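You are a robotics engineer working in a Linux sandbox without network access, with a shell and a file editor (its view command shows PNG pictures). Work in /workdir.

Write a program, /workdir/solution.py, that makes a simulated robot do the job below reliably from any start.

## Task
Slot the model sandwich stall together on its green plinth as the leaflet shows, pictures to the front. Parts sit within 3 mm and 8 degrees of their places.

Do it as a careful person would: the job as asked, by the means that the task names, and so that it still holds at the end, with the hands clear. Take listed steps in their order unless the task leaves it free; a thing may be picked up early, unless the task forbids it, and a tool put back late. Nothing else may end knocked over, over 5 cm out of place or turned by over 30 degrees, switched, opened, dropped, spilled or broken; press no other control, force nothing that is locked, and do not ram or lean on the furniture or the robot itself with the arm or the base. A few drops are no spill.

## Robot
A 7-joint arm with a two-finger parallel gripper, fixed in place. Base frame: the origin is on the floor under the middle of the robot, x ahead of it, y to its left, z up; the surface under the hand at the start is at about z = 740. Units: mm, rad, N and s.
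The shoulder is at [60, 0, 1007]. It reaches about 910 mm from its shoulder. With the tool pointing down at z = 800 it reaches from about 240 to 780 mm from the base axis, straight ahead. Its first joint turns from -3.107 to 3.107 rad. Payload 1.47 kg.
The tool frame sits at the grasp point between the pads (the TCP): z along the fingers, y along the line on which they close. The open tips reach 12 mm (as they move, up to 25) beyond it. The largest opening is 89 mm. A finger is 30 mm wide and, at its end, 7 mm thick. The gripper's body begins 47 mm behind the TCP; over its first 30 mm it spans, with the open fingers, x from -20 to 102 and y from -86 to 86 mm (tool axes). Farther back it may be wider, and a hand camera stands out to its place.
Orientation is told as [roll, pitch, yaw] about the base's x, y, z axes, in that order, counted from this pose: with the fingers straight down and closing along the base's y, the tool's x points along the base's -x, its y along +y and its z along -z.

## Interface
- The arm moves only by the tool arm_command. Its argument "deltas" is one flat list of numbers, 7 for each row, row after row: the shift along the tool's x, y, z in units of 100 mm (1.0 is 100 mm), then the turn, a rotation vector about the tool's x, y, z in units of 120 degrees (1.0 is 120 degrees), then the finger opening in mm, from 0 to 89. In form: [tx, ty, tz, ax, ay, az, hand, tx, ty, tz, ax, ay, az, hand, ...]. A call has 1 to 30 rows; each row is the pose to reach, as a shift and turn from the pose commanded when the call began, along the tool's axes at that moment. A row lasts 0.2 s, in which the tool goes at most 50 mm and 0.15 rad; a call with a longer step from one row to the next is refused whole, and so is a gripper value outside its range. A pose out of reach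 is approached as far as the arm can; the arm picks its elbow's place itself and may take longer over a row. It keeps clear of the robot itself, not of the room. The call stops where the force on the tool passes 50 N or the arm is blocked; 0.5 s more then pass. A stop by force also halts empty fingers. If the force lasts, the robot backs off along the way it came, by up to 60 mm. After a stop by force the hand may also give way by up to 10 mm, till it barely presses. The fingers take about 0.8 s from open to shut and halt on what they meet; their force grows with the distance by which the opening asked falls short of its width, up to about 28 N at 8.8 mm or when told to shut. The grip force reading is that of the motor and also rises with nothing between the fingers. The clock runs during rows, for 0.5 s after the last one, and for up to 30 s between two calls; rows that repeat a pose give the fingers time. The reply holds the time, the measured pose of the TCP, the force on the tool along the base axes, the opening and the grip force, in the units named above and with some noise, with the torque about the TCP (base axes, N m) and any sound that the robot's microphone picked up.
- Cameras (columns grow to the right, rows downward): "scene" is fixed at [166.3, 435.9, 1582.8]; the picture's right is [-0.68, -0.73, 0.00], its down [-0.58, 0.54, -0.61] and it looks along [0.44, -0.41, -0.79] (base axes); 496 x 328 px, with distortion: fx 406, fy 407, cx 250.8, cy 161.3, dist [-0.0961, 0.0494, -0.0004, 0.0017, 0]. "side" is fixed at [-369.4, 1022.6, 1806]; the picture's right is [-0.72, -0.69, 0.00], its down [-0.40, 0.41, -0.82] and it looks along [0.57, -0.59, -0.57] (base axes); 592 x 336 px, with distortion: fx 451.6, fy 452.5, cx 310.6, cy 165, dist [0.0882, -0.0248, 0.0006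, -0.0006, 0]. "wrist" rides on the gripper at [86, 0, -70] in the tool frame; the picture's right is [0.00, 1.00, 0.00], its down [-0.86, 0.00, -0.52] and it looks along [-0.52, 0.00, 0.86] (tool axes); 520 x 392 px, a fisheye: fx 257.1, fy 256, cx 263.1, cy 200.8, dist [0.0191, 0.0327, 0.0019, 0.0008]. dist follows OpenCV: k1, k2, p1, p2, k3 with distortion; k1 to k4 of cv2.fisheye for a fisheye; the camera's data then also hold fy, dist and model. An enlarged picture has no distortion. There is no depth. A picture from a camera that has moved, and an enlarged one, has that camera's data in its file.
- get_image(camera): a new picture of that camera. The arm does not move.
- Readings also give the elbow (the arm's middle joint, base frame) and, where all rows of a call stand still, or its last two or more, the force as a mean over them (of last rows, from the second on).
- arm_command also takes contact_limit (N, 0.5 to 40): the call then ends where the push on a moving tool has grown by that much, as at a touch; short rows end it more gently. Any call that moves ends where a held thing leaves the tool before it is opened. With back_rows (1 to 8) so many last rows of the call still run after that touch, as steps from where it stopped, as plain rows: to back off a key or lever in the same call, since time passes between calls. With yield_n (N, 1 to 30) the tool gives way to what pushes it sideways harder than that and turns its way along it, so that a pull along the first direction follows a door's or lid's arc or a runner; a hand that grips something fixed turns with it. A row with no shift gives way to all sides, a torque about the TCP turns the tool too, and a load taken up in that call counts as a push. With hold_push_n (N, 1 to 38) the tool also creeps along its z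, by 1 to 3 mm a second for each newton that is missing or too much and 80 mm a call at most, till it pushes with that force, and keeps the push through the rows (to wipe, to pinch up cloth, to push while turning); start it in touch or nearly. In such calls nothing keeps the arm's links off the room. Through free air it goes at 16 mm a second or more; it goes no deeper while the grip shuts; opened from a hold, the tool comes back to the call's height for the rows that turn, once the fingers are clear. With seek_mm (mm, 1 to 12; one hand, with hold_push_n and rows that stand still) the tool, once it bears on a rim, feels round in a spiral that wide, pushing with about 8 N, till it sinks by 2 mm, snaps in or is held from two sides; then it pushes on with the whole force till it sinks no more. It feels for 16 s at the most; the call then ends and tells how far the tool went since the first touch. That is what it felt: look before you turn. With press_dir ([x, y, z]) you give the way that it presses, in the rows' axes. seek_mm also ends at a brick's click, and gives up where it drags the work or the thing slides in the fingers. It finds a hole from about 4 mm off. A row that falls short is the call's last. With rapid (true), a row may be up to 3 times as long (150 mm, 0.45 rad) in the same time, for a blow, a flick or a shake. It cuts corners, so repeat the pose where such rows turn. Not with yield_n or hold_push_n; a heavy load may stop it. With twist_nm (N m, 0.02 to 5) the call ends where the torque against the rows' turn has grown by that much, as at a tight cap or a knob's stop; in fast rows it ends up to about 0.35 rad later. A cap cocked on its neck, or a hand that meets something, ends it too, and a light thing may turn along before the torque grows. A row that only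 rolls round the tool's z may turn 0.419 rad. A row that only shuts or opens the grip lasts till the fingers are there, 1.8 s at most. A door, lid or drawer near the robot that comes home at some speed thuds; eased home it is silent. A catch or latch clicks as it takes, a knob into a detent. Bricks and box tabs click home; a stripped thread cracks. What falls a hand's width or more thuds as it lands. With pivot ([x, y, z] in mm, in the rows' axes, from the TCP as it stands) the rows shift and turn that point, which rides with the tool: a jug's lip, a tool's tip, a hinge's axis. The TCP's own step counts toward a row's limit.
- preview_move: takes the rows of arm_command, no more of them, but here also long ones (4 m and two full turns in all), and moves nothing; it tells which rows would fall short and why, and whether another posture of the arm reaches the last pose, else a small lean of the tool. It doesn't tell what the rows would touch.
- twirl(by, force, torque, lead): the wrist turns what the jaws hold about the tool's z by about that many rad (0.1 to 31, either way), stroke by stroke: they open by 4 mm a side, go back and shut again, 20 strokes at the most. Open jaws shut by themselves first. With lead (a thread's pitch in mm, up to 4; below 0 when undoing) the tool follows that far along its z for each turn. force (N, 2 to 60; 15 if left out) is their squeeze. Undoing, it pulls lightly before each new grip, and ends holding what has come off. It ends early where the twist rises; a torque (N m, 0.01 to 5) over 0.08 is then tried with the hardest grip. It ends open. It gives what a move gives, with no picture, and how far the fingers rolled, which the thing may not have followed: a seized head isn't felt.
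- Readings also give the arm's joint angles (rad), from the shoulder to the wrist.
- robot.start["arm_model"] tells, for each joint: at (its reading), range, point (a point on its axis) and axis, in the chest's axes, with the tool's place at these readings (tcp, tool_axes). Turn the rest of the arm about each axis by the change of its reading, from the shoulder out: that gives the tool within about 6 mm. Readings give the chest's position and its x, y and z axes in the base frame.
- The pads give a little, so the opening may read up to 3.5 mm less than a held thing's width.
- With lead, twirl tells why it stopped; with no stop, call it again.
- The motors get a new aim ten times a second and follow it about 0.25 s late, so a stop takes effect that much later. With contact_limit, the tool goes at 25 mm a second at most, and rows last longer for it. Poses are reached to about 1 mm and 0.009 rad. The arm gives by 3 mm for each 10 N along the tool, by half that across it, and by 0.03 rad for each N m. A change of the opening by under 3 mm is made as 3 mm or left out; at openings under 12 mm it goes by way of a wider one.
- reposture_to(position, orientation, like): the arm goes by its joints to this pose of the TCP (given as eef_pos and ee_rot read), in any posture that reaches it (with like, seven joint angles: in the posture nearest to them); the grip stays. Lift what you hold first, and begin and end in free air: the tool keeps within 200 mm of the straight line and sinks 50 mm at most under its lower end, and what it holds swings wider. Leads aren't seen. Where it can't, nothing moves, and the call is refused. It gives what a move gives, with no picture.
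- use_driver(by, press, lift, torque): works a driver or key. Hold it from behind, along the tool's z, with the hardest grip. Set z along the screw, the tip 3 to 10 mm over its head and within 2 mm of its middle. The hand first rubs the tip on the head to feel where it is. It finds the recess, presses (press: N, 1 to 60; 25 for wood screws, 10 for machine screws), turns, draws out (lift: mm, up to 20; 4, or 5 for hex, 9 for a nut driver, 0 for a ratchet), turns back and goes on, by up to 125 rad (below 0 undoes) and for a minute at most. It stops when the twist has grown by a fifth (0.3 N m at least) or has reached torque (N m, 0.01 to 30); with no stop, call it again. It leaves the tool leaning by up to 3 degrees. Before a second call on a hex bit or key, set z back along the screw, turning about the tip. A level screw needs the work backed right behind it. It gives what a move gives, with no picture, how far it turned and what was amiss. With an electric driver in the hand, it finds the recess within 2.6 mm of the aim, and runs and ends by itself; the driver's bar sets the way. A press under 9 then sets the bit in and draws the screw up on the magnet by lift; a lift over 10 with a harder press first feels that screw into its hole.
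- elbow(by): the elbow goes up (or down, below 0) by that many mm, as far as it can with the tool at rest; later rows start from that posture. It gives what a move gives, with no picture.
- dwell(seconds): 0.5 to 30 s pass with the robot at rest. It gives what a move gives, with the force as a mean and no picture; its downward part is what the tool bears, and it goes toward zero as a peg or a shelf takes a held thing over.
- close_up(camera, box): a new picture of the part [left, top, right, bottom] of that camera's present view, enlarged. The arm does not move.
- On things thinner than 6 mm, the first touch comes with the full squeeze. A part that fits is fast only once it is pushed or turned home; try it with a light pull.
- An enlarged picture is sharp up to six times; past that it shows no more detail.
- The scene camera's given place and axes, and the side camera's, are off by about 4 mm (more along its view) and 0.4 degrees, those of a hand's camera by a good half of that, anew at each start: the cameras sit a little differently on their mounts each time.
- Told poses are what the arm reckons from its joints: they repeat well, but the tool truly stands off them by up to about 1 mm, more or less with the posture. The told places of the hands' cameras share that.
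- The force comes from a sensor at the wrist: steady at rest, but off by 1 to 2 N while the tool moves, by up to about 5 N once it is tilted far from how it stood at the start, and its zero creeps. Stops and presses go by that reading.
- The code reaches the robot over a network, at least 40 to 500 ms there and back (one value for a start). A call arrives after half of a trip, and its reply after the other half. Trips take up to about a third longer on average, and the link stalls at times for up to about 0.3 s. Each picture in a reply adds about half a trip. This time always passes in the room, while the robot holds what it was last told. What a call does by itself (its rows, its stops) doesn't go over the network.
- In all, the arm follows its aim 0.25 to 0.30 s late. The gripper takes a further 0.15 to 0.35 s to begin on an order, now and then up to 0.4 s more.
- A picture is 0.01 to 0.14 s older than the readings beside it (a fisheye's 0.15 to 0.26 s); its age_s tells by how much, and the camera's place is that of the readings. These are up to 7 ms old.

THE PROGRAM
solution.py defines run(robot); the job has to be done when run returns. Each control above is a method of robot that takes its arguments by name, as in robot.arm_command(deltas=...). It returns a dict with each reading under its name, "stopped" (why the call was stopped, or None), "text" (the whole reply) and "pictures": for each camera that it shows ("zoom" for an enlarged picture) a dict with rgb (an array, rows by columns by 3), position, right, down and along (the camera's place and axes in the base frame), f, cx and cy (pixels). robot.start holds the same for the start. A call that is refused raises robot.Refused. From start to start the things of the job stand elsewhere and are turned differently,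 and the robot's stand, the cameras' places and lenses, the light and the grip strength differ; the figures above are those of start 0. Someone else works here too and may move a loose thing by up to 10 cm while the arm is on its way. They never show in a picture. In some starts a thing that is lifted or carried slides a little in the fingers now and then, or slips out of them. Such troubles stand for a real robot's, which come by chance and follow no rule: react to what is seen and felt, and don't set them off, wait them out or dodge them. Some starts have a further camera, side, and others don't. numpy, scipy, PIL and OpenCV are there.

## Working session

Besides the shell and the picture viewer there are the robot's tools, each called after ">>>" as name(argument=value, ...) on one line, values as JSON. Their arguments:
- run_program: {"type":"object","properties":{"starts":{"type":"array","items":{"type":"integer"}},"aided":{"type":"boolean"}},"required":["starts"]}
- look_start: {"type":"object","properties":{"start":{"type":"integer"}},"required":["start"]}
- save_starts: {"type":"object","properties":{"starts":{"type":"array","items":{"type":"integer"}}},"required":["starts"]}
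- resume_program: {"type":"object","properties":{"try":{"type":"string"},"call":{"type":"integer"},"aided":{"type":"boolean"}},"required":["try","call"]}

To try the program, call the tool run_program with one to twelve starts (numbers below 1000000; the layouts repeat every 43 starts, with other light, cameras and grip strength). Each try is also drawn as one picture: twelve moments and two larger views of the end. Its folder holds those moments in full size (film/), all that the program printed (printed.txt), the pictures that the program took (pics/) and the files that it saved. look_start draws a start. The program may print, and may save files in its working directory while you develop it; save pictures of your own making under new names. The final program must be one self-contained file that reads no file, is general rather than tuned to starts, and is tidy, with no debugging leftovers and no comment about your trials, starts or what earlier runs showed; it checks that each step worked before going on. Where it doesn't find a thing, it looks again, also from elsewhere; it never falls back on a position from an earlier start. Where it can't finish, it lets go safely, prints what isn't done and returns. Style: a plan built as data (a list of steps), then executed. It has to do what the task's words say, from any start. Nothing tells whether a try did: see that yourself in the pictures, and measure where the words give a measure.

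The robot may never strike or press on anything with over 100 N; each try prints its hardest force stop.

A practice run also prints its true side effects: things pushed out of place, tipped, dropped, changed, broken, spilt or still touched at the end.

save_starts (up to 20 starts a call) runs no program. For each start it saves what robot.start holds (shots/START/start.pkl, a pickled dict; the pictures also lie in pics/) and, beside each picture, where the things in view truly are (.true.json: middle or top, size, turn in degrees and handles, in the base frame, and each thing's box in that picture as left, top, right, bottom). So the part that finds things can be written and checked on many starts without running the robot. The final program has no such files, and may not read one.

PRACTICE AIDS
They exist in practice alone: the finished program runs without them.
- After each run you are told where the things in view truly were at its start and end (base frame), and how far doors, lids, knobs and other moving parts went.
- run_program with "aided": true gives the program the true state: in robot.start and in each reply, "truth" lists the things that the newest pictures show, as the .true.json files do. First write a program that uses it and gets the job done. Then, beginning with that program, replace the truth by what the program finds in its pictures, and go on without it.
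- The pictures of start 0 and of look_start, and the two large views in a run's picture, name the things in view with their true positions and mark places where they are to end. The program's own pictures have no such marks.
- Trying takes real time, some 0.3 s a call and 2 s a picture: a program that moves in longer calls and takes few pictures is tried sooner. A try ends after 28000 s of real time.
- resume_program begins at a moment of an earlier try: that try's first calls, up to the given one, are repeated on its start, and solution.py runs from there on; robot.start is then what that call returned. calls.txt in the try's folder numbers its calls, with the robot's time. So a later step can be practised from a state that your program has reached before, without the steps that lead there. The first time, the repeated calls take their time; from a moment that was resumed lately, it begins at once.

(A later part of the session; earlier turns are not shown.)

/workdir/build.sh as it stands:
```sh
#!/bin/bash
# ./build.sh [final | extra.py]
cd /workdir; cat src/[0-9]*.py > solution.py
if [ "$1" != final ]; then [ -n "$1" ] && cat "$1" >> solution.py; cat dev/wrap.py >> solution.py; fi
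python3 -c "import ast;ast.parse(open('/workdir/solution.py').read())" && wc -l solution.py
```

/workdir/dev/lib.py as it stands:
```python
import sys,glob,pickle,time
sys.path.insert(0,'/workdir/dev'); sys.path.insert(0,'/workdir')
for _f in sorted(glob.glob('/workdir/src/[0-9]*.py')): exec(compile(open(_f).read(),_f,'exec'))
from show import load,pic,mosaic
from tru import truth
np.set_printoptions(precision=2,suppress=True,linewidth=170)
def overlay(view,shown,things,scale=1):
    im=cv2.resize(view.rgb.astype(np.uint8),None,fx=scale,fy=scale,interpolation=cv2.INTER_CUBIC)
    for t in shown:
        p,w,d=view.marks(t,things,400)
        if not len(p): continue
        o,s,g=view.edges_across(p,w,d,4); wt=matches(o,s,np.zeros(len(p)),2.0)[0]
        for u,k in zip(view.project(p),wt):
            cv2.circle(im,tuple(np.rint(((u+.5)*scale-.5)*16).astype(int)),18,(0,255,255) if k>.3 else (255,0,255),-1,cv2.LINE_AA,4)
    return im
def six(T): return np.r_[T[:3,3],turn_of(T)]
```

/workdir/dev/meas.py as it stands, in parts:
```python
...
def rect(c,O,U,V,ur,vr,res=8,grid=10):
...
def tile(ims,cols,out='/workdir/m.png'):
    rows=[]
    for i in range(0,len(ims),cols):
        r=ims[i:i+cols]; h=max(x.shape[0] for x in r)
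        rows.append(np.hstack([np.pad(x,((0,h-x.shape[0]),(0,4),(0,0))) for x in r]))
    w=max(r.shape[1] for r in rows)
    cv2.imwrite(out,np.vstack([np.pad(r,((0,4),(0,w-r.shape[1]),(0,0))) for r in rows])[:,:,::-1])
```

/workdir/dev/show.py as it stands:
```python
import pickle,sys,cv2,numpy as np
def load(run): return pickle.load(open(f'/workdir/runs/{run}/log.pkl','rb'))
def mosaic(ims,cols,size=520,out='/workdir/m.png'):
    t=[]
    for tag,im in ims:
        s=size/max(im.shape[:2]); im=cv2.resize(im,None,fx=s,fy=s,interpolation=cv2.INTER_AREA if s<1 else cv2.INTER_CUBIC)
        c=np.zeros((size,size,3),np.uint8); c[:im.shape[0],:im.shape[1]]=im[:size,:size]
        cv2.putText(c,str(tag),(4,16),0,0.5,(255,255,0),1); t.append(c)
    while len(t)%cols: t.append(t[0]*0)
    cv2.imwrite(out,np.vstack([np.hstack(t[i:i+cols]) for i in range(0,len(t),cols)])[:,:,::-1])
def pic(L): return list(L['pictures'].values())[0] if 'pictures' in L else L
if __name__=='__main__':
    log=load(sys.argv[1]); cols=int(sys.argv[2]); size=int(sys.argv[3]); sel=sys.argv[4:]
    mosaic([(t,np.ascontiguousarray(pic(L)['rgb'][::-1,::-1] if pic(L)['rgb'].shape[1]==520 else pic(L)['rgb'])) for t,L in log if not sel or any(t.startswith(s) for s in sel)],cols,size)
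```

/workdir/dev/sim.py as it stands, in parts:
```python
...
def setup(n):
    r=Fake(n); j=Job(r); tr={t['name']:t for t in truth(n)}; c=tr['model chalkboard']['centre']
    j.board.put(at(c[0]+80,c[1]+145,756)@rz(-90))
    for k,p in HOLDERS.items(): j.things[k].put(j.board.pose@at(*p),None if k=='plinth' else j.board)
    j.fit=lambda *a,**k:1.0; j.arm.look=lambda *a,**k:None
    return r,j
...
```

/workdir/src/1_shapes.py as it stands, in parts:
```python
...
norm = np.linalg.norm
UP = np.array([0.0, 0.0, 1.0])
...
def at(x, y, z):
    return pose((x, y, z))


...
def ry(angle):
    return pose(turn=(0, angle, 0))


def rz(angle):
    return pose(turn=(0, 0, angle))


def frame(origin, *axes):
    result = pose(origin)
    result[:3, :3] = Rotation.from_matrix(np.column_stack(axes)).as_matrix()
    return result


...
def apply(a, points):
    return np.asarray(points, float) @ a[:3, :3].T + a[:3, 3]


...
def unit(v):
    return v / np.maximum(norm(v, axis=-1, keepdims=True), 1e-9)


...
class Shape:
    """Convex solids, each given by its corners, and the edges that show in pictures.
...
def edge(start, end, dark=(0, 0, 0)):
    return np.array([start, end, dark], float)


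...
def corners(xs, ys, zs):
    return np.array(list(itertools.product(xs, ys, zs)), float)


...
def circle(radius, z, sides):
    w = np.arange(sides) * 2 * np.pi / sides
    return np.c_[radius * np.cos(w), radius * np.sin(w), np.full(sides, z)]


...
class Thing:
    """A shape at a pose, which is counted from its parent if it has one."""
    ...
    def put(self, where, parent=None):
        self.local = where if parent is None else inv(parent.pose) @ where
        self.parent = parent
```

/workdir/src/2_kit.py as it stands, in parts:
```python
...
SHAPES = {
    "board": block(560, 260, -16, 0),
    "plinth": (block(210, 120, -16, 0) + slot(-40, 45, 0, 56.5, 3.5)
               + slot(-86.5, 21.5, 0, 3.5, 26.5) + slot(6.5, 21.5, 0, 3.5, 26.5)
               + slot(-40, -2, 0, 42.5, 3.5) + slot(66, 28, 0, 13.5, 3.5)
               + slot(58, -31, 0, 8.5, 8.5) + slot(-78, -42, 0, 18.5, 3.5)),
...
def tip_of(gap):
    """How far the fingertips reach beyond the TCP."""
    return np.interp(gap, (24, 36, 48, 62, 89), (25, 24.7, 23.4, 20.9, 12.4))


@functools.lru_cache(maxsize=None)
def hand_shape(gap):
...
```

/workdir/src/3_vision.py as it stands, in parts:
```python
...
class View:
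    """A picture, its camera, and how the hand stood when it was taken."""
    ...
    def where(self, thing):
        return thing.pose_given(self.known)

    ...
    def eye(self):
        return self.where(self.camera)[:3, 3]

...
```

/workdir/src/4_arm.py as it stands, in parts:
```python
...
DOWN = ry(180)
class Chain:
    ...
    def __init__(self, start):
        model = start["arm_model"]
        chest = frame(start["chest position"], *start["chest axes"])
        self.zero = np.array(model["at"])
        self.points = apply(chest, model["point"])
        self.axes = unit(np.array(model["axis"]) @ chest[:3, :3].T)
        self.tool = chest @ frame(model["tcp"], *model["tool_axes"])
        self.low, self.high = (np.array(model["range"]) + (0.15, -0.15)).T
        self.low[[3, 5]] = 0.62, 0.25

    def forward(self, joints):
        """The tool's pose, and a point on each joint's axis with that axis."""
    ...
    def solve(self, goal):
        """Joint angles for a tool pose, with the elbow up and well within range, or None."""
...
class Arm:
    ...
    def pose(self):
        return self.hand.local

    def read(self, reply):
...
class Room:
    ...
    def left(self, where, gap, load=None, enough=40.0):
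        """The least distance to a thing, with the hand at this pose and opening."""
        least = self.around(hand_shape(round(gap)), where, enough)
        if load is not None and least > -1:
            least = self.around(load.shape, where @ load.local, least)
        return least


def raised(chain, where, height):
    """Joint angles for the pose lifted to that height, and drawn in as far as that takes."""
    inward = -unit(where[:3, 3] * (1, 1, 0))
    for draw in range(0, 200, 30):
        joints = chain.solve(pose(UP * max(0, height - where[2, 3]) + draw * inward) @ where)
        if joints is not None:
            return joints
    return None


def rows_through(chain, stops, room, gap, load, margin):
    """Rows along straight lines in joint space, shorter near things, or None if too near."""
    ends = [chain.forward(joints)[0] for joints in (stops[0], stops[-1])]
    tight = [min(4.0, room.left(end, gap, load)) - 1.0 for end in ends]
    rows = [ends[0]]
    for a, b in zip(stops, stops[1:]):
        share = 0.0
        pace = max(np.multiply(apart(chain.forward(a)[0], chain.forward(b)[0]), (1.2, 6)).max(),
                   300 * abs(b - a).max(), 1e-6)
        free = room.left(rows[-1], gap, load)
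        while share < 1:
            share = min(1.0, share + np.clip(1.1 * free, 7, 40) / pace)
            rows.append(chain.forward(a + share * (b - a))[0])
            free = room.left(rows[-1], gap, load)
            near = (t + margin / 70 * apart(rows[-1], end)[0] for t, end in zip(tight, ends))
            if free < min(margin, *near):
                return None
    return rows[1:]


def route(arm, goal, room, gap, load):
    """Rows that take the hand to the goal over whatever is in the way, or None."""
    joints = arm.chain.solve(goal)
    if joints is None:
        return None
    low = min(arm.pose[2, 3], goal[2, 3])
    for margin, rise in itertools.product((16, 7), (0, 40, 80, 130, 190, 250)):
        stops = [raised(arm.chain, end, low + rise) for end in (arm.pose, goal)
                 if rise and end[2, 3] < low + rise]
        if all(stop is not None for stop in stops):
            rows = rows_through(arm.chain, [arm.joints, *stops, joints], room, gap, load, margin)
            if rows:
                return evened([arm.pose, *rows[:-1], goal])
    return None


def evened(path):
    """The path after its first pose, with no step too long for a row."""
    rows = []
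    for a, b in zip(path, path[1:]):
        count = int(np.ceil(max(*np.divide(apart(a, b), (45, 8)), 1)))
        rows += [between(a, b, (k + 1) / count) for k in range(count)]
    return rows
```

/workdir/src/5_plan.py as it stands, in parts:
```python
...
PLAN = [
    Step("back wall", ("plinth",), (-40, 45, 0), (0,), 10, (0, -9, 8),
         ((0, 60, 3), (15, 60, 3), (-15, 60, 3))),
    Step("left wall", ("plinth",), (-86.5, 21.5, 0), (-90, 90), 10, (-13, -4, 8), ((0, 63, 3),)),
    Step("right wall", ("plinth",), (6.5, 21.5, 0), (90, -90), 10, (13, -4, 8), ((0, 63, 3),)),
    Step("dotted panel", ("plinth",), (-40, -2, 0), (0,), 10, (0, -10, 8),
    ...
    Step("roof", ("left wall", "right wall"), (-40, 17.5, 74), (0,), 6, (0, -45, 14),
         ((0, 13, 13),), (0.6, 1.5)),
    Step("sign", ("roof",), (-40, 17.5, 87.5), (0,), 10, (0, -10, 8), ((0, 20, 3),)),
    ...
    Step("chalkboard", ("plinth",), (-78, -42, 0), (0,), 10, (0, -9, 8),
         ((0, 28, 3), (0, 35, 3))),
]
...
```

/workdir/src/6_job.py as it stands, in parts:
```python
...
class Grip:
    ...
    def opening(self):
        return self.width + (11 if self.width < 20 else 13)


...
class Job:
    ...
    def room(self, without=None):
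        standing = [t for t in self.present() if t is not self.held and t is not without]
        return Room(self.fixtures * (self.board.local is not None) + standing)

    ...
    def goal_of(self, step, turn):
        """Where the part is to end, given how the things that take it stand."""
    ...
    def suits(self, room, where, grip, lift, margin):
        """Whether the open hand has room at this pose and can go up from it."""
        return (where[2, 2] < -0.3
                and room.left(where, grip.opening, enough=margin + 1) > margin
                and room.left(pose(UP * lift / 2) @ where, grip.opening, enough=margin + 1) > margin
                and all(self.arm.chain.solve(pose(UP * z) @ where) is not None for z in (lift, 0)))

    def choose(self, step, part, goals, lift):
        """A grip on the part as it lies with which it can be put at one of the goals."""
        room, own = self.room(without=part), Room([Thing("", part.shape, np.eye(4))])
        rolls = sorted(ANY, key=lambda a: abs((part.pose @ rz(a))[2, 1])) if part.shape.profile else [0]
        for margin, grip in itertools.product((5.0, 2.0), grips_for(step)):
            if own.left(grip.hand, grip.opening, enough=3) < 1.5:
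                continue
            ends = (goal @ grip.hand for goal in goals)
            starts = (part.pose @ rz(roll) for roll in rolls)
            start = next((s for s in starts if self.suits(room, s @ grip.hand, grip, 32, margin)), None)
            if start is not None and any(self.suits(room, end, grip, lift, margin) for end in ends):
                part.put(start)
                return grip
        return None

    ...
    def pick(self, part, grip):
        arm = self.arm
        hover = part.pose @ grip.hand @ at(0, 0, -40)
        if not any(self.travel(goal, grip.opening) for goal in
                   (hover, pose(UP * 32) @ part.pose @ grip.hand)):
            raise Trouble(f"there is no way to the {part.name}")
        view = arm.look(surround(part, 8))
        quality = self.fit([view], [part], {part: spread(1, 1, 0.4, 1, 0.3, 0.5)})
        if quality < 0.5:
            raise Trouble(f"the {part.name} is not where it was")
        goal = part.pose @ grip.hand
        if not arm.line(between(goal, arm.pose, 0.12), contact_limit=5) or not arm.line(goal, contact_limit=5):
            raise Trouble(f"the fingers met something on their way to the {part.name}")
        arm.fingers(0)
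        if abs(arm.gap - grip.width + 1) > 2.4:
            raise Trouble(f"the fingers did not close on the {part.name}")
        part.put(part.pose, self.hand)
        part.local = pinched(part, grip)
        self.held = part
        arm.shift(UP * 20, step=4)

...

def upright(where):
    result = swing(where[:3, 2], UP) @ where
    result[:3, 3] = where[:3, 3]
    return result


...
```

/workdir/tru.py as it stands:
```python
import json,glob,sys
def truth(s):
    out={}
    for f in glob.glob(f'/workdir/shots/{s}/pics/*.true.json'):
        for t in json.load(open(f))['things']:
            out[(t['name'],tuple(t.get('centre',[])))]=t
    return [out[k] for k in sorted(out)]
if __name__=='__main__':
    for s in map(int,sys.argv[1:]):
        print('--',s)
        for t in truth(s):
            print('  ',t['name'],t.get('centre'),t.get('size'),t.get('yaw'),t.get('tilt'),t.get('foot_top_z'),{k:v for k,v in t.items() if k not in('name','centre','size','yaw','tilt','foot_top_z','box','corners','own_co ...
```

```bash
cd /workdir && python3 - <<'E'
s=open('src/4_arm.py').read()
a=s.index("def raised("); b=s.index("def rows_through")
s=s[:a]+'''def ladder(chain, where):
    """Heights and joint angles on the way up from a pose, drawn in as far as reach needs."""
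    inward, draw, rungs = -unit(where[:3, 3] * (1, 1, 0)), 0, []
    for rise in (15, 30, 55, 80, 110, 150, 200, 260):
        for draw in range(draw, 200, 10):
            joints = chain.solve(pose(UP * rise + draw * inward) @ where)
            if joints is not None:
                rungs.append((where[2, 3] + rise, joints))
                break
    return rungs


'''+s[b:]
a=s.index("    low = min(arm.pose"); b=s.index("def evened")
s=s[:a]+'''    up, down = ladder(arm.chain, arm.pose), ladder(arm.chain, goal)[::-1]
    heights = [0] + sorted(height for height, _ in up + down)
    for margin, top in itertools.product((16, 7), heights):
        stops = [arm.joints, *(rung for height, rung in up + down if height <= top), joints]
        rows = rows_through(arm.chain, stops, room, gap, load, margin)
        if rows:
            return evened([arm.pose, *rows[:-1], goal])
    return None


'''+s[b:]
open('src/4_arm.py','w').write(s)
E
cd dev; cat > s3.py <<'E'
from sim import *
r,j=setup(11)
for st in PLAN[:-1]:
    t=st.turns[0]; j.places[st.part]=at(*st.place)@rz(t); j.things[st.part].put(j.plinth.pose@j.places[st.part],j.plinth)
st=PLAN[-1]; part=j.things[st.part]; room=j.room(part); goal=j.goal_of(st,0)
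for z in(28,33,35):
  for flip in(0,180):
    print(z,flip,[(t,round(float(room.left(goal@at(0,0,z)@ry(t)@rz(flip)@DOWN@at(0,0,-17),14)),1),round(float(room.left(part.pose@at(0,0,z)@ry(t)@rz(flip)@DOWN@at(0,0,-17),14)),1)) for t in range(-60,11,10)])
r,j=setup(29); ch=j.arm.chain; ch.low[3]=0.3
for z in(802,817,834): print(ch.solve(at(730,267,z)@rz(-90)@DOWN))
for q4 in np.arange(.2,.9,.1): print(round(q4,1),norm(np.diff(ch.forward(np.array([0,.5,0,q4,0,1,0]))[1][[0,5]],axis=0)))
E
python3 s3.py
```

```text
28 0 [(-60, 1.0, -7.8), (-50, 1.5, -7.8), (-40, -3.3, -3.0), (-30, -8.3, -5.9), (-20, -11.7, -4.2), (-10, -1.0, 0.8), (0, -8.2, 6.1), (10, -9.3, 14.5)]
28 180 [(-60, 6.0, -16.5), (-50, 1.5, -1.0), (-40, -3.3, -16.8), (-30, -8.3, -13.5), (-20, -11.7, -3.8), (-10, -1.0, 12.0), (0, -8.2, 20.0), (10, -9.3, 17.8)]
33 0 [(-60, 5.9, -7.7), (-50, 1.8, -4.6), (-40, -3.0, -18.0), (-30, -7.4, -3.1), (-20, -7.5, -2.4), (-10, -5.5, 4.5), (0, -3.7, 10.5), (10, -4.9, 19.2)]
33 180 [(-60, 5.9, -14.3), (-50, 1.8, -1.0), (-40, -3.0, -13.1), (-30, -7.4, -12.0), (-20, -7.5, -1.9), (-10, -5.5, 13.3), (0, -3.7, 24.5), (10, -4.9, 22.8)]
35 0 [(-60, 5.5, -8.0), (-50, 1.8, -2.6), (-40, -2.6, -16.6), (-30, -5.8, -1.9), (-20, -5.8, -1.1), (-10, -3.8, 6.0), (0, -1.9, 12.2), (10, -3.6, 21.1)]
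35 180 [(-60, 5.5, -12.4), (-50, 1.8, -1.0), (-40, -2.6, -12.0), (-30, -5.8, -10.2), (-20, -5.8, -1.0), (-10, -3.8, 14.0), (0, -1.9, 24.5), (10, -3.6, 23.7)]
[ 0.38  1.23  0.    0.57 -0.    1.33 -1.19]
[ 0.38  1.24  0.    0.53 -0.    1.38 -1.19]
None
0.2 645.5968587021428
0.3 648.0074423015814
0.4 648.8093873597888
0.5 648.0006484680507
0.6 645.583288364028
0.7 641.5634739117738
0.8 635.9514641480317
```

```bash
cd /workdir && grep -n "^mv\|^zoom" runs/009_start8/printed.txt | cut -c1-120 | tail -16; cat dev/m5.py
```

```text
from meas import *
from itertools import product
sys.path.insert(0,'/workdir'); import os; os.chdir('/workdir')
from tru import truth
rows=[]
for s in range(43):
    d=pickle.load(open(f'shots/{s}/start.pkl','rb')); T={t['name']:t for t in truth(s)}; r=[]
    for n in('stall back wall','dotted stall panel','stall sign','model chalkboard'):
        c=np.array(T[n]['centre']); w,_,h=T[n]['size']
        def sc(p):
            v=c-p['position']; uv=project(p,c)[0]; H,W=p['rgb'].shape[:2]
            return p['f']*v[0]/(v@v) if 0<uv[0]<W and 0<uv[1]<H and v@p['along']>0 else -1
        p=max(d['pictures'].values(),key=sc)
        r.append(cv2.resize(rect(p,c+[-1.5,0,5],[0,-1,0],[0,0,1],(-w/2-4,w/2+4),(-h/2,h/2),1,0),(60,56)))
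    rows.append(np.hstack(r))
    if 'stall leaflet' in T: print(s,T['stall leaflet'])
tile(rows,6)
```

```bash
cd /workdir && tail -18 dev/t3.py; cut -c1-130 runs/009_start8/printed.txt | tail -45 | grep -v '^$' | head -30
```

```text
        L=robot.reposture_to(position=[float(x) for x in p],orientation=rpy(R),like=[float(x) for x in best[0]])
        a.last=L; a.p=np.array(L['eef_pos']); a.R=Rrpy(L['ee_rot'])
    for n in('model table','model parasol'):
        t=T[n]; c=np.array(t['centre'])
        if t['tilt']<5: continue
        for yaw,pit in((90,20),(90,-25),(-90,-25)) if n=='model table' else ((90,20),(90,-25),(150,-20)):
            R=tool(yaw,pit); d=R@a.cR[:,2]; 
            p=c-d*215-R@a.cp; p[2]=max(p[2],870)
            rep(p+[0,0,60],R); a.move(p,R,hold=1); a.zoom(c,48 if 'sol' in n else 28,tag=n[6:]); a.log[-1][1]['truth0']=t; a.move(p+[0,0,80])
    if T['model table']['tilt']>170:
        C=a.cams['scene']['position']; P=np.array([520,200,1020.]); v=(P-C)/np.linalg.norm(P-C)
        z=np.array([0,0,-1.]); z-=v*(v@z); z/=np.linalg.norm(z)
        for tag,R in(('y',np.c_[np.cross(v,z),v,z]),('x',np.c_[-v,np.cross(z,-v),z])):
            rep(P,R)
            for g in((3,) if tag=='y' else (3,36,60,89)):
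                a.move(g=g,hold=2); a.zoom(P-z*50,95,cam='scene',tag=f'grip{tag}{g}'); a.log[-1][1]['pose']=(np.array(a.last['eef_pos']),Rrpy(a.last['ee_rot']))
            a.zoom(P-z*110,200,cam='scene',tag=f'grip{tag}all'); a.log[-1][1]['pose']=(np.array(a.last['eef_pos']),Rrpy(a.last['ee_rot']))
    a.save()
```

```bash
cd /workdir/dev && cat > v6.py <<'E'
from lib import *
from meas import rect,tile
ims=[]
for t,l in load('009_start8'):
    if t in('gripx3','gripx36'):
        p,R=l['pose']; c=pic(l); H=frame(p,*R.T)
        ims.append(rect(c,p,R[:,1],-R[:,2],(-90,90),(-35,75),res=5.2,grid=10))
tile(ims,2)
E
python3 v6.py
```

```text
(no output)
```

View /workdir/m.png

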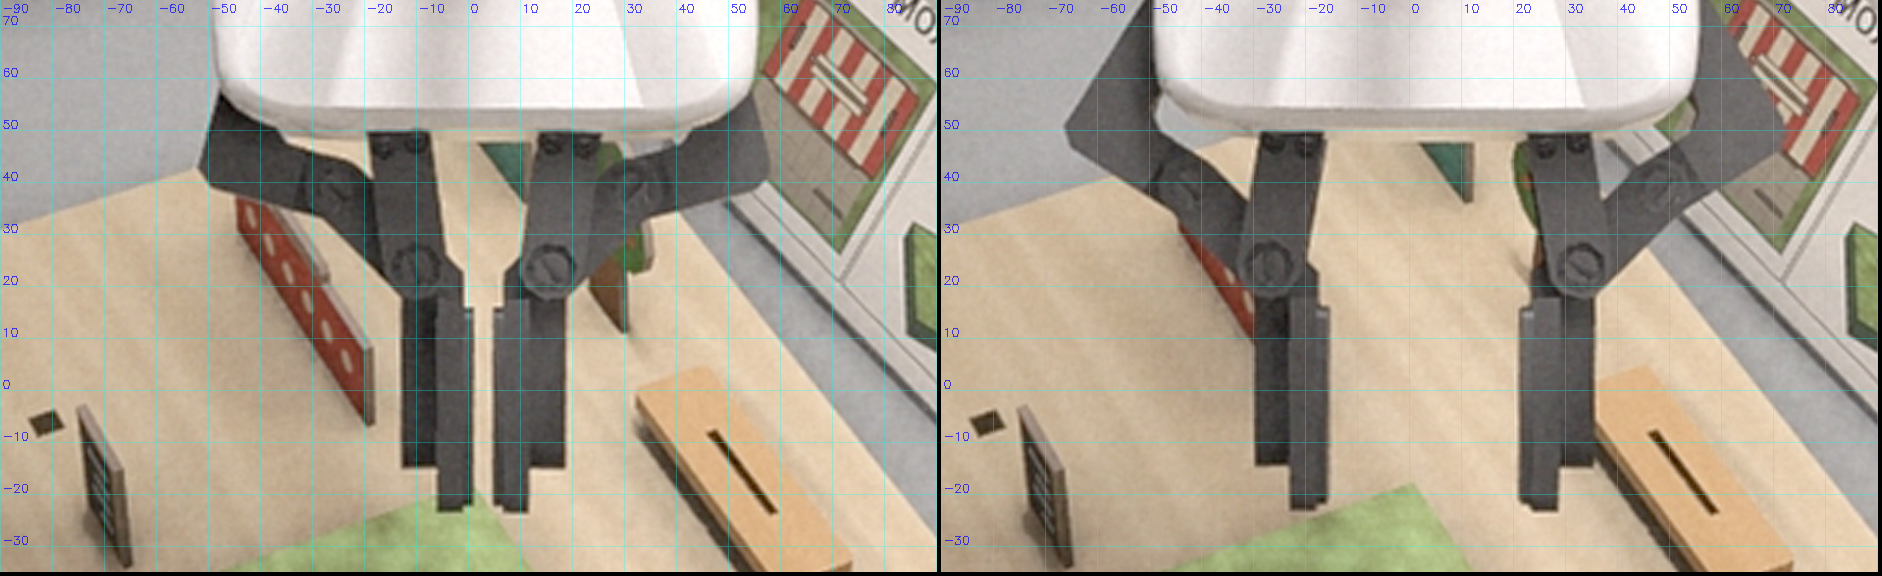

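```bash
cd /workdir/dev && cat > v6.py <<'E'
from lib import *
from meas import rect,tile
ims=[]
for t,l in load('009_start8'):
    if t in('gripy3',):
        p,R=l['pose']; c=pic(l); H=frame(p,*R.T)
        ims.append(rect(c,p,R[:,0],-R[:,2],(-65,115),(-35,130),res=4.5,grid=10))
    if t in('gripyall',):
        p,R=l['pose']; c=pic(l); H=frame(p,*R.T)
        ims.append(rect(c,p,R[:,0],-R[:,2],(-170,150),(-35,330),res=2.1,grid=20))
tile(ims,2)
E
python3 v6.py
```

```text
(no output)
```

View /workdir/m.png

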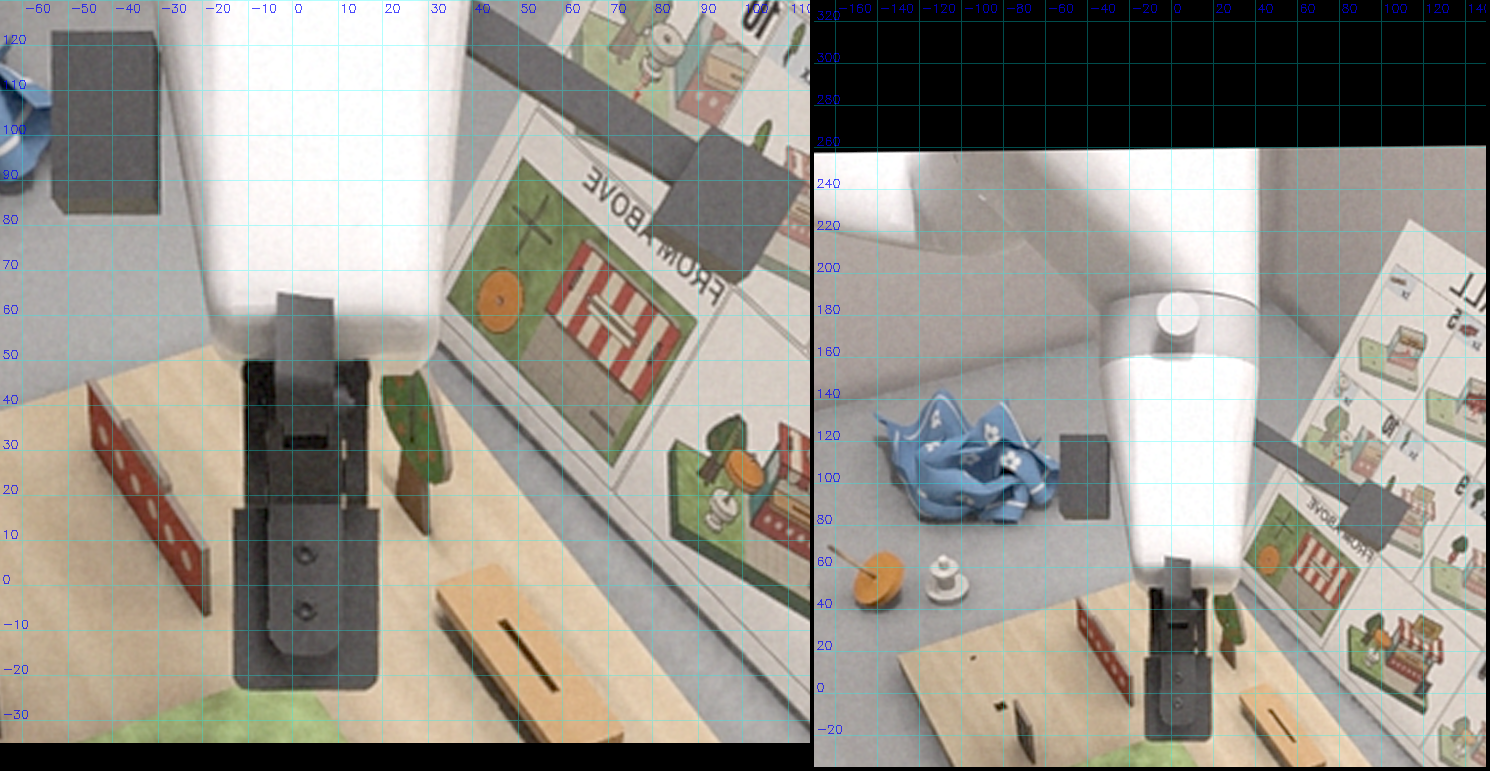

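```bash
cd /workdir && python3 - <<'E'
s=open('src/2_kit.py').read()
a=s.index("@functools.lru_cache")
s=s[:a]+'''def prism(half_width, side, *outline):
    """The corners of a link of the gripper, from its (y, z) outline."""
    return [(x, side * y, z) for x in (-half_width, half_width) for y, z in outline]


@functools.lru_cache(maxsize=None)
def hand_shape(gap):
    """The fingers, the gripper's body, its camera and the wrist, in the tool frame."""
    tip, inner = tip_of(gap), gap / 2
    outer, back, joint = inner + 6.5, inner + 13.3, (inner + 30.5, tip - 56.5)
    out, high = (np.interp(gap, (3, 36, 60, 89), sizes)
                 for sizes in ((55, 69, 78, 87), (-37.5, -45.5, -52, -62)))
    solids, edges = [], []
    for side in (-1, 1):
        solids += [
            prism(15.5, side, (inner, tip - 40), (inner, tip - 2), (outer, tip - 2), (outer, tip - 40))
            + prism(13.5, side, (inner, tip), (outer, tip)),
            prism(8, side, (outer, tip - 42), (outer, tip - 9), (back, tip - 9), (back, tip - 42)),
            prism(14, side, (inner + 1, tip - 42), (inner + 17, tip - 44), (inner + 19, -50), (5, -50)),
            prism(8.5, side, (back + 1, tip - 41), joint, (back, tip - 60)),
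            prism(6.5, side, joint, (out, high), (out, high - 6), (45, high - 22)),
        ]
        edges += [edge((x, side * y0, tip - z0), (x, side * y1, tip - z1)) for x, y0, z0, y1, z1 in (
            (15.5, outer, 18, outer, 4), (15.5, inner + 2, 2.6, outer - 0.7, 2.6),
            (8, back, 30, back, 13.5), (8, back - 5, 12.5, back - 0.7, 12.5))]
    solids += [
        np.vstack([corners((-22, 29), (-53, 53), (-47,)), corners((-37, 37), (-53, 53), (-155,))]),
        corners((-57, -25), (-16, 16), (-80, -122)),
        prism(13, 1, (77, -76), (97, -65), (110, -88), (90, -100)) @ np.eye(3)[[1, 0, 2]],
        prism(6, 1, (90, -85), (90, -100), (30, -115), (30, -130)) @ np.eye(3)[[1, 0, 2]],
        np.vstack([circle(42, -155, 8), circle(55, -290, 8)]),
    ]
    return Shape(solids, edges)
'''
open('src/2_kit.py','w').write(s)
s=open('src/5_plan.py').read()
s=s.replace("((0, 28, 3), (0, 35, 3))","((0, 30, 3), (-6, 35, 3), (-6, 37, 3))").replace("((0, 13, 13),)","((0, 13, 13), (0, 14.3, 13))")
open('src/5_plan.py','w').write(s)
s=open('src/6_job.py').read()
s=s.replace("(11 if self.width < 20 else 13)","(10 if self.width < 20 else 12)")
s=s.replace("self.suits(room, s @ grip.hand, grip, 32, margin)","self.suits(room, s @ grip.hand, grip, rise_for(part, s @ grip.hand), margin)")
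s=s.replace("(hover, pose(UP * 32) @ part.pose @ grip.hand)","(hover, pose(UP * rise_for(part, part.pose @ grip.hand)) @ part.pose @ grip.hand)")
s=s.replace("def upright(where):",'''def rise_for(part, hand):
    """How far the hand must rise from this pose for its fingers to be over the part."""
    top = apply(part.pose, part.shape.skin)[:, 2].max()
    return max(18.0, top + 6 - apply(hand, corners((-15, 15), (0,), (25,)))[:, 2].min())


def upright(where):''')
open('src/6_job.py','w').write(s)
s=open('src/4_arm.py').read()
s=s.replace("= 0.62, 0.25","= 0.6, 0.25")
open('src/4_arm.py','w').write(s)
E
cd dev;  python3 sim.py 2 29 11 | cut -c1-170
```

```text
== start 2 [595.  65.]
back wall grip [-0.  0. 77.  0. -0.  0.] pick [685. 265. 833.  -0.  -0. -90.] place [595. 105. 846.  -0.  -0. -90.] room 40.0 rows 116 cpu 0.6
left wall grip [-0.  0. 80.  0. -0.  0.] pick [600. 305. 836.  -0.  -0. -90.] place [ 572.  152.  849.    0.   -0. -180.] room 6.5 rows 95 cpu 1.5
right wall grip [-0.  0. 80.  0. -0.  0.] pick [ 685. -175.  836.   -0.   -0.  -90.] place [ 572.   58.  849.   -0.    0. -180.] room 6.5 rows 100 cpu 1.5
dotted panel grip [-0.  0. 45.  0. -0.  0.] pick [ 600. -135.  801.   -0.   -0.  -90.] place [548. 105. 814.  -0.  -0. -90.] room 2.0 rows 103 cpu 1.7
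counter grip [-0.  0. 22.  0. -0.  0.] pick [680. -10. 788.  -0.  -0. -90.] place [548. 105. 823.  -0.  -0. -90.] room 3.1 rows 85 cpu 0.7
roof grip [-0.  0. 30.  0. -0.  0.] pick [680. 117. 802.  -0.  -0. -90.] place [568. 105. 873.  -0.  -0. -90.] room 8.0 rows 81 cpu 0.6
sign grip [-0.  0. 37.  0. -0.  0.] pick [515. 265. 793.  -0.  -0. -90.] place [568. 105. 894.  -0.  -0. -90.] room 9.0 rows 71 cpu 0.5
dark tree grip [-0.  0. 61.  0. -0.  0.] pick [ 685. -100.  817.   -0.   -0.  -90.] place [578.  -1. 830.  -0.  -0. -90.] room 3.5 rows 70 cpu 0.4
pale tree grip [20.  0. 67.  0. -0.  0.] pick [600. 204. 811.  -0.  -0. -90.] place [ 558.   -1.  836.   -0.   -0. -180.] room 3.5 rows 124 cpu 1.6
table grip [-0.  0. 40.  0. -0.  0.] pick [ 515. -130.  796.   -0.   -0.  -90.] place [519.   7. 809.   0.  -0.  15.] room 6.8 rows 140 cpu 1.0
parasol grip [-0.  0. 72.  0. -0.  0.] pick [ 515. -188.  816.   -0.   -0.  -90.] place [519.   7. 856.  -0.   0. -90.] room 5.5 rows 128 cpu 0.6
TROUBLE there is no way to hold the chalkboard
== start 29 [645. 215.]
back wall grip [12.  0. 72.  0. 45.  0.] pick [735. 403. 828.  35.  35. -85.] place [645. 243. 841.  35.  35. -85.] room 35.7 rows 124 cpu 1.3
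left wall grip [ 4.  0. 79.  0. 15.  0.] pick [650. 451. 835.  12.  12. -89.] place [ 617.  302.  848.   23.    0. -178.] room 5.5 rows 108 cpu 1.7
right wall grip [-0.  0. 80.  0. -0.  0.] pick [735. -25. 836.  -0.  -0. -90.] place [622. 208. 849.   0.  -0.   0.] room 6.5 rows 124 cpu 1.4
dotted panel grip [-0.  0. 45.  0. -0.  0.] pick [650.  15. 801.  -0.  -0. -90.] place [598. 255. 814.  -0.   0. -90.] room 2.0 rows 96 cpu 1.7
counter grip [-0.  0. 22.  0. -0.  0.] pick [730. 140. 788.  -0.  -0. -90.] place [598. 255. 823.   0.  -0. -90.] room 3.1 rows 85 cpu 0.8
roof grip [ 1.  0. 31.  0.  5.  0.] pick [730. 266. 803.   4.   4. -90.] place [618. 254. 874.   4.   4. -90.] room 8.0 rows 86 cpu 1.3
sign grip [-0.  0. 37.  0. -0.  0.] pick [565. 415. 793.  -0.  -0. -90.] place [618. 255. 894.   0.  -0. -90.] room 9.0 rows 71 cpu 0.7
dark tree grip [-0.  0. 61.  0. -0.  0.] pick [735.  50. 817.  -0.  -0. -90.] place [628. 149. 830.   0.  -0. -90.] room 3.5 rows 71 cpu 0.7
pale tree grip [20.  0. 67.  0. -0.  0.] pick [650. 354. 811.  -0.  -0. -90.] place [648. 149. 836.  -0.  -0.   0.] room 3.5 rows 123 cpu 3.0
table grip [-0.  0. 40.  0. -0.  0.] pick [565.  20. 796.  -0.  -0. -90.] place [ 569.  157.  809.   -0.    0. -165.] room 6.7 rows 99 cpu 1.5
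parasol grip [-0.  0. 72.  0. -0.  0.] pick [565. -38. 816.  -0.  -0. -90.] place [569. 157. 856.   0.  -0. -90.] room 5.5 rows 80 cpu 0.8
TROUBLE there is no way to hold the chalkboard
== start 11 [645.  15.]
back wall grip [-0.  0. 77.  0. -0.  0.] pick [735. 215. 833.  -0.  -0. -90.] place [645.  55. 846.  -0.  -0. -90.] room 40.0 rows 81 cpu 0.9
left wall grip [-0.  0. 80.  0. -0.  0.] pick [650. 255. 836.  -0.  -0. -90.] place [ 622.  102.  849.    0.    0. -180.] room 6.5 rows 95 cpu 2.4
right wall grip [-0.  0. 80.  0. -0.  0.] pick [ 735. -225.  836.   -0.   -0.  -90.] place [ 622.    9.  849.    0.   -0. -180.] room 6.5 rows 109 cpu 3.1
dotted panel grip [-0.  0. 45.  0. -0.  0.] pick [ 650. -185.  801.   -0.   -0.  -90.] place [598.  55. 814.   0.  -0. -90.] room 2.0 rows 102 cpu 2.6
counter grip [-0.  0. 22.  0. -0.  0.] pick [730. -60. 788.  -0.  -0. -90.] place [598.  55. 823.  -0.  -0. -90.] room 3.1 rows 85 cpu 0.7
roof grip [-0.  0. 30.  0. -0.  0.] pick [730.  67. 802.  -0.  -0. -90.] place [618.  55. 873.  -0.  -0. -90.] room 8.0 rows 83 cpu 0.6
sign grip [-0.  0. 37.  0. -0.  0.] pick [565. 215. 793.  -0.  -0. -90.] place [618.  55. 894.  -0.  -0. -90.] room 9.0 rows 71 cpu 0.5
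dark tree grip [-0.  0. 61.  0. -0.  0.] pick [ 735. -150.  817.   -0.   -0.  -90.] place [628. -51. 830.  -0.  -0. -90.] room 3.5 rows 72 cpu 0.5
pale tree grip [20.  0. 67.  0. -0.  0.] pick [650. 154. 811.  -0.  -0. -90.] place [ 608.  -51.  836.   -0.   -0. -180.] room 3.5 rows 125 cpu 1.8
table grip [-0.  0. 40.  0. -0.  0.] pick [ 565. -180.  796.   -0.   -0.  -90.] place [569. -43. 809.   0.  -0.  15.] room 6.8 rows 138 cpu 1.0
parasol grip [-0.  0. 72.  0. -0.  0.] pick [ 565. -238.  816.   -0.   -0.  -90.] place [569. -43. 856.   0.  -0. -90.] room 5.5 rows 128 cpu 0.6
TROUBLE there is no way to hold the chalkboard
```

```bash
cd /workdir && sed -i 's/((0, 30, 3), (-6, 35, 3), (-6, 37, 3))/((0, 30, 3), (-4, 39, 3))/' src/5_plan.py && cd dev && python3 sim.py 2 | tail -1; cd .. && ./build.sh
```

```text
chalkboard grip [-4.  0. 56.  0. -0.  0.] pick [515. -76. 812.  -0.  -0. -90.] place [508. 147. 825.  -0.   0. -90.] room 0.6 rows 74 cpu 1.7
1276 solution.py
```

>>> run_program(starts=[2])

```text
start 2: the program ran to its end; ended at 52 s after 18 calls; force stops 0; side effects: stall back is still touched; picture: runs/010_start2/film.png
truly, at the start (base frame, mm): stall back wall middle [685.0, 265.0, 788.0], turned -90.0 degrees; stall side wall middle [600.0, 305.0, 791.0], turned -90.0 degrees; stall side wall middle [685.0, -175.0, 791.0], turned -90.0 degrees; dotted stall panel middle [600.0, -135.0, 770.0], turned -90.0 degrees; model chalkboard middle [515.0, -80.0, 771.0], turned -90.0 degrees; dark tree half middle [685.0, -100.0, 787.0], turned -90.0 degrees; stall counter middle [680.0, -10.0, 769.0], turned -90.0 degrees; striped stall roof middle [679.0, 117.0, 774.0], turned -90.0 degrees; stall sign middle [515.0, 265.0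, 767.0], turned -90.0 degrees; pale tree half middle [600.0, 225.0, 780.0], turned -90.0 degrees; model table middle [515.0, -130.0, 764.0], turned -90.0 degrees; model parasol middle [515.0, -188.0, 783.0], turned -90.0 degrees; blue napkin middle [594.0, -408.0, 764.0], its own corners [[649.0, -351.0, 779.0], [585.0, -361.0, 753.0], [542.0, -510.0, 773.0], [672.0, -435.0, 754.0]], 25% lying open; stall plinth middle [550.0, 65.0, 764.0], turned -90.0 degrees
truly, at the end (base frame, mm): stall back wall middle [685.0, 265.0, 808.0], turned -90.0 degrees; stall side wall middle [600.0, 305.0, 791.0], turned -90.0 degrees; stall side wall middle [685.0, -175.0, 791.0], turned -90.0 degrees; dotted stall panel middle [600.0, -135.0, 770.0], turned -90.0 degrees; model chalkboard middle [515.0, -80.0, 771.0], turned -90.0 degrees; dark tree half middle [685.0, -100.0, 787.0], turned -90.0 degrees; stall counter middle [680.0, -10.0, 769.0], turned -90.0 degrees; striped stall roof middle [679.0, 117.0, 774.0], turned -90.0 degrees; stall sign middle [515.0, 265.0, 767.0], turned -90.0 degrees; pale tree half middle [600.0, 225.0, 780.0], turned -90.0 degrees; model table middle [515.0, -130.0, 764.0], turned -90.0 degrees; model parasol middle [515.0, -188.0, 783.0], turned -90.0 degrees; stall parts board middle [595.0, 65.0, 756.0], turned -90.0 degrees; stall plinth middle [550.0, 65.0, 764.0], turned -90.0 degrees; stall leaflet middle [861.0, 67.0, 873.0], turned -93.0 degrees; yellow napkin middle [681.0, 540.0, 763.0], its own corners [[633.0, 555.0, 740.0], [603.0, 506.0, 792.0], [780.0, 519.0, 768.0], [721.0, 505.0, 740.0]], 20% lying open
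Traceback (most recent call last):
  File "solution.py", line 1273, in run
    try: _run0(_Robot(robot))
         ~~~~~^^^^^^^^^^^^^^^
  File "solution.py", line 1206, in run
    job.do(step)
    ~~~~~~^^^^^^
  File "solution.py", line 1171, in do
    self.seat(step, part, grip)
    ~~~~~~~~~^^^^^^^^^^^^^^^^^^
  File "solution.py", line 1252, in g
    r = f(self, *a, **k)
  File "solution.py", line 1104, in seat
    raise Trouble(f"there is no way to the {part.name}'s place")
<run_path>.Trouble: there is no way to the back wall's place

calls 18 time 52.3 pics 7 cpu 9
```

```bash
cd /workdir && cut -c1-230 runs/010_start2/trace.txt | head -50
cat > dev/rv.py <<'E'
# python3 dev/rv.py RUN cols size fit#...   overlays of logged fits
from lib import *
import os
def getlog(run):
    d=[x for x in sorted(glob.glob('/workdir/runs/*')) if os.path.basename(x).startswith(run)][0]; return pickle.load(open(d+'/log.pkl','rb'))
def rebuild(L,k,when='post',vi=-1):
    f=L['fits'][k]; v=L['views'][f['views'][vi]]; P=f[when][vi]
    hand=Thing('hand',hand_shape(round(v['gap']*2)/2),v['hand']); cam=Thing(v['camera'],None,P[v['camera']])
    T={n:Thing(n,SHAPES[n],p.copy()) for n,p in P.items() if n in SHAPES}; T['hand']=hand
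    return View(v['lens'],cam,hand),T,f
if __name__=='__main__':
    L=getlog(sys.argv[1]); ims=[]
    for a in sys.argv[4:]:
        if a[0]=='v': ims.append((a,np.ascontiguousarray(L['views'][int(a[1:])]['lens']['rgb'][::-1,::-1] if L['views'][int(a[1:])]['camera']=='wrist' else L['views'][int(a[1:])]['lens']['rgb']))); continue
        k,_,vi=a.lstrip('p').partition('.'); v,T,f=rebuild(L,int(k),'pre' if a[0]=='p' else 'post',int(vi or -1))
        im=overlay(v,[T[n] for n in f['shown']],list(T.values()))
        ims.append((f"{a} {f['shown'][0]} {f['q']:.2f}",np.ascontiguousarray(im[::-1,::-1] if v.camera.name=='wrist' else im)))
    mosaic(ims,int(sys.argv[2]),int(sys.argv[3]))
E
python3 dev/rv.py 010 3 450 1 2 4.0 6.1 8.2 9
```

```text
[1 9] arm_com 30  [ 505.   -97.4 1025.6] [ -0.5  -0.4 135.4] F [ 0.  -0.1  0.3] g 30.4 0.0 j [-0.39 -0.08  0.17  1.96  0.02  1.26  0.55]  
[2 16] arm_com 30  [551.7  65.8 992. ] [  0.1   0.  -90. ] F [-0.2  0.1  0. ] g 30.4 0.0 j [-0.18  0.07  0.32  1.89 -0.02  1.19 -1.42]  
[3 18] arm_com 2  [552.3  66.4 991.1] [  0.    0.  -90.1] F [ 0.  -0.1  0. ] g 30.4 0.1 j [-0.18  0.08  0.32  1.88 -0.03  1.18 -1.42]  
[4 18]   fit#0 v[1] q=1.00 plinth:[ 1.5  -1.04  1.34  0.    0.   -0.28]
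[4 18]   fit#1 v[1] q=1.00 plinth:[ 0.   -0.01  0.08  0.03  0.29  0.  ]
[4 18] >> calibrate
[5 18]   fit#2 v[2] q=0.94 wrist:[-0.19  1.69  3.86 -0.05 -0.05 -0.18]
[6 22] arm_com 5  [551.2  41.5 925.9] [  0.    0.1 -90.1] F [-0.2  0.1  0.2] g 30.4 0.1 j [-0.2   0.12  0.29  2.02 -0.04  1.   -1.45]  mean force: [0.05, -0.09, 0.13]
[7 22]   fit#3 v[3] q=1.00 plinth:[ 4.3  -0.68 -2.28  0.    0.    0.14]
[7 22]   fit#4 v[3, 2] q=0.99 plinth:[ 0.96 -0.38 -0.38  0.    0.    0.08] wrist:[ 0.02 -0.67  0.35 -0.33 -0.05 -0.14]
[8 28] arm_com 16  [523.6  62.  922.9] [   0.2    0.2 -179.5] F [-0.2  0.1  0.3] g 30.4 0.1 j [-0.1   0.04  0.24  2.13 -0.02  0.97  0.14]  mean force: [0.03, -0.04, 0.19]
[9 28]   fit#5 v[4] q=1.00 plinth:[-2.22 -1.79  0.55  0.    0.    0.03]
[9 28]   fit#6 v[3, 4, 2] q=0.92 plinth:[-0.45  1.32  0.21  0.    0.    0.04] wrist:[ 0.07  0.85 -0.46  0.46 -0.07 -0.13]
[10 33] arm_com 16  [549.6  91.5 923.5] [-0.2 -0.1 89.8] F [-0.1  0.   0.2] g 30.4 0.0 j [ 0.01  0.14  0.18  2.01 -0.03  0.99  1.78]  mean force: [-0.03, 0.01, 0.09]
[11 33]   fit#7 v[5] q=1.00 plinth:[-0.06  1.19 -0.23  0.    0.    0.01]
[11 33]   fit#8 v[3, 4, 5, 2] q=0.93 plinth:[ 0.65 -0.61  0.09 -0.   -0.   -0.09] wrist:[-0.05  0.36 -0.2   0.2   0.09  0.18]
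[11 33] << calibrate (array([-0.15,  2.24,  3.53,  0.28, -0.09, -0.27]), array([549.98,  64.27, 771.38,   0.  ,   0.  , -90.06])) cpu 1.9
[11 33] >> choose back wall
[11 33] << choose (array([-0.,  0., 77.,  0., -0.,  0.]), 3) cpu 0.0
[11 33] >> pick back wall
[12 41] arm_com 25  [680.7 246.7 879.5] [  -0.4    0.3 -106. ] F [ 0.3 -0.2  0.2] g 13.3 0.1 j [ 0.02  0.88  0.62  1.13 -0.48  1.27 -0.69]  
[13 43] arm_com 6  [685.1 263.6 872.4] [ -0.1   0.  -90.2] F [0.  0.  0.1] g 13.3 0.1 j [ 0.06  0.94  0.64  1.05 -0.53  1.3  -0.94]  mean force: [0.22, 0.01, 0.12]
[14 43]   fit#9 v[6] q=0.97 back wall:[-0.12 -0.13  0.04  0.02  0.06 -0.04]
[15 46] arm_com 5 {'contact_limit': 5} [685.5 264.2 837.6] [  0.3   0.3 -90.2] F [ 0.1 -0.1  0.2] g 13.3 0.0 j [ 0.05  0.96  0.63  1.11 -0.54  1.22 -0.93]  mean force: [0.12, 0.02, 0.17]
[16 48] arm_com 3 {'contact_limit': 5} [686.2 264.6 832.8] [  0.4  -0.2 -89.7] F [ 0.1 -0.3  0. ] g 13.3 0.0 j [ 0.05  0.97  0.62  1.1  -0.55  1.21 -0.93]  mean force: [0.27, -0.08, 0.12]
[17 50] arm_com 4  [685.7 264.6 832.8] [  0.3  -0.2 -89.7] F [-0.8 -0.1 -0.1] g 2.9 21.2 j [ 0.05  0.97  0.62  1.11 -0.55  1.21 -0.93]  mean force: [-0.57, -0.2, 0.28]
[18 52] arm_com 7  [685.3 264.7 852.7] [  0.5  -0.2 -89.7] F [0.1 0.  0.1] g 2.9 21.2 j [ 0.06  0.95  0.63  1.09 -0.53  1.25 -0.94]  mean force: [0.02, -0.08, 0.0]
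[18 52] >> seat back wall
[18 52] Traceback (most recent call last):
  File "solution.py", line 1273, in run
    try: _run0(_Robot(robot))
         ~~~~~^^^^^^^^^^^^^^^
  File "solution.py", line 1206, in run
    job.do(step)
    ~~~~~~^^^^^^
  File "solution.py", line 1171, in do
    self.seat(step, part, grip)
    ~~~~~~~~~^^^^^^^^^^^^^^^^^^
  File "solution.py", line 1252, in g
    r = f(self, *a, **k)
  File "solution.py", line 1104, in seat
    raise Trouble(f"there is no way to the {part.name}'s place")
<run_path>.Trouble: there is no way to the back wall's place
```

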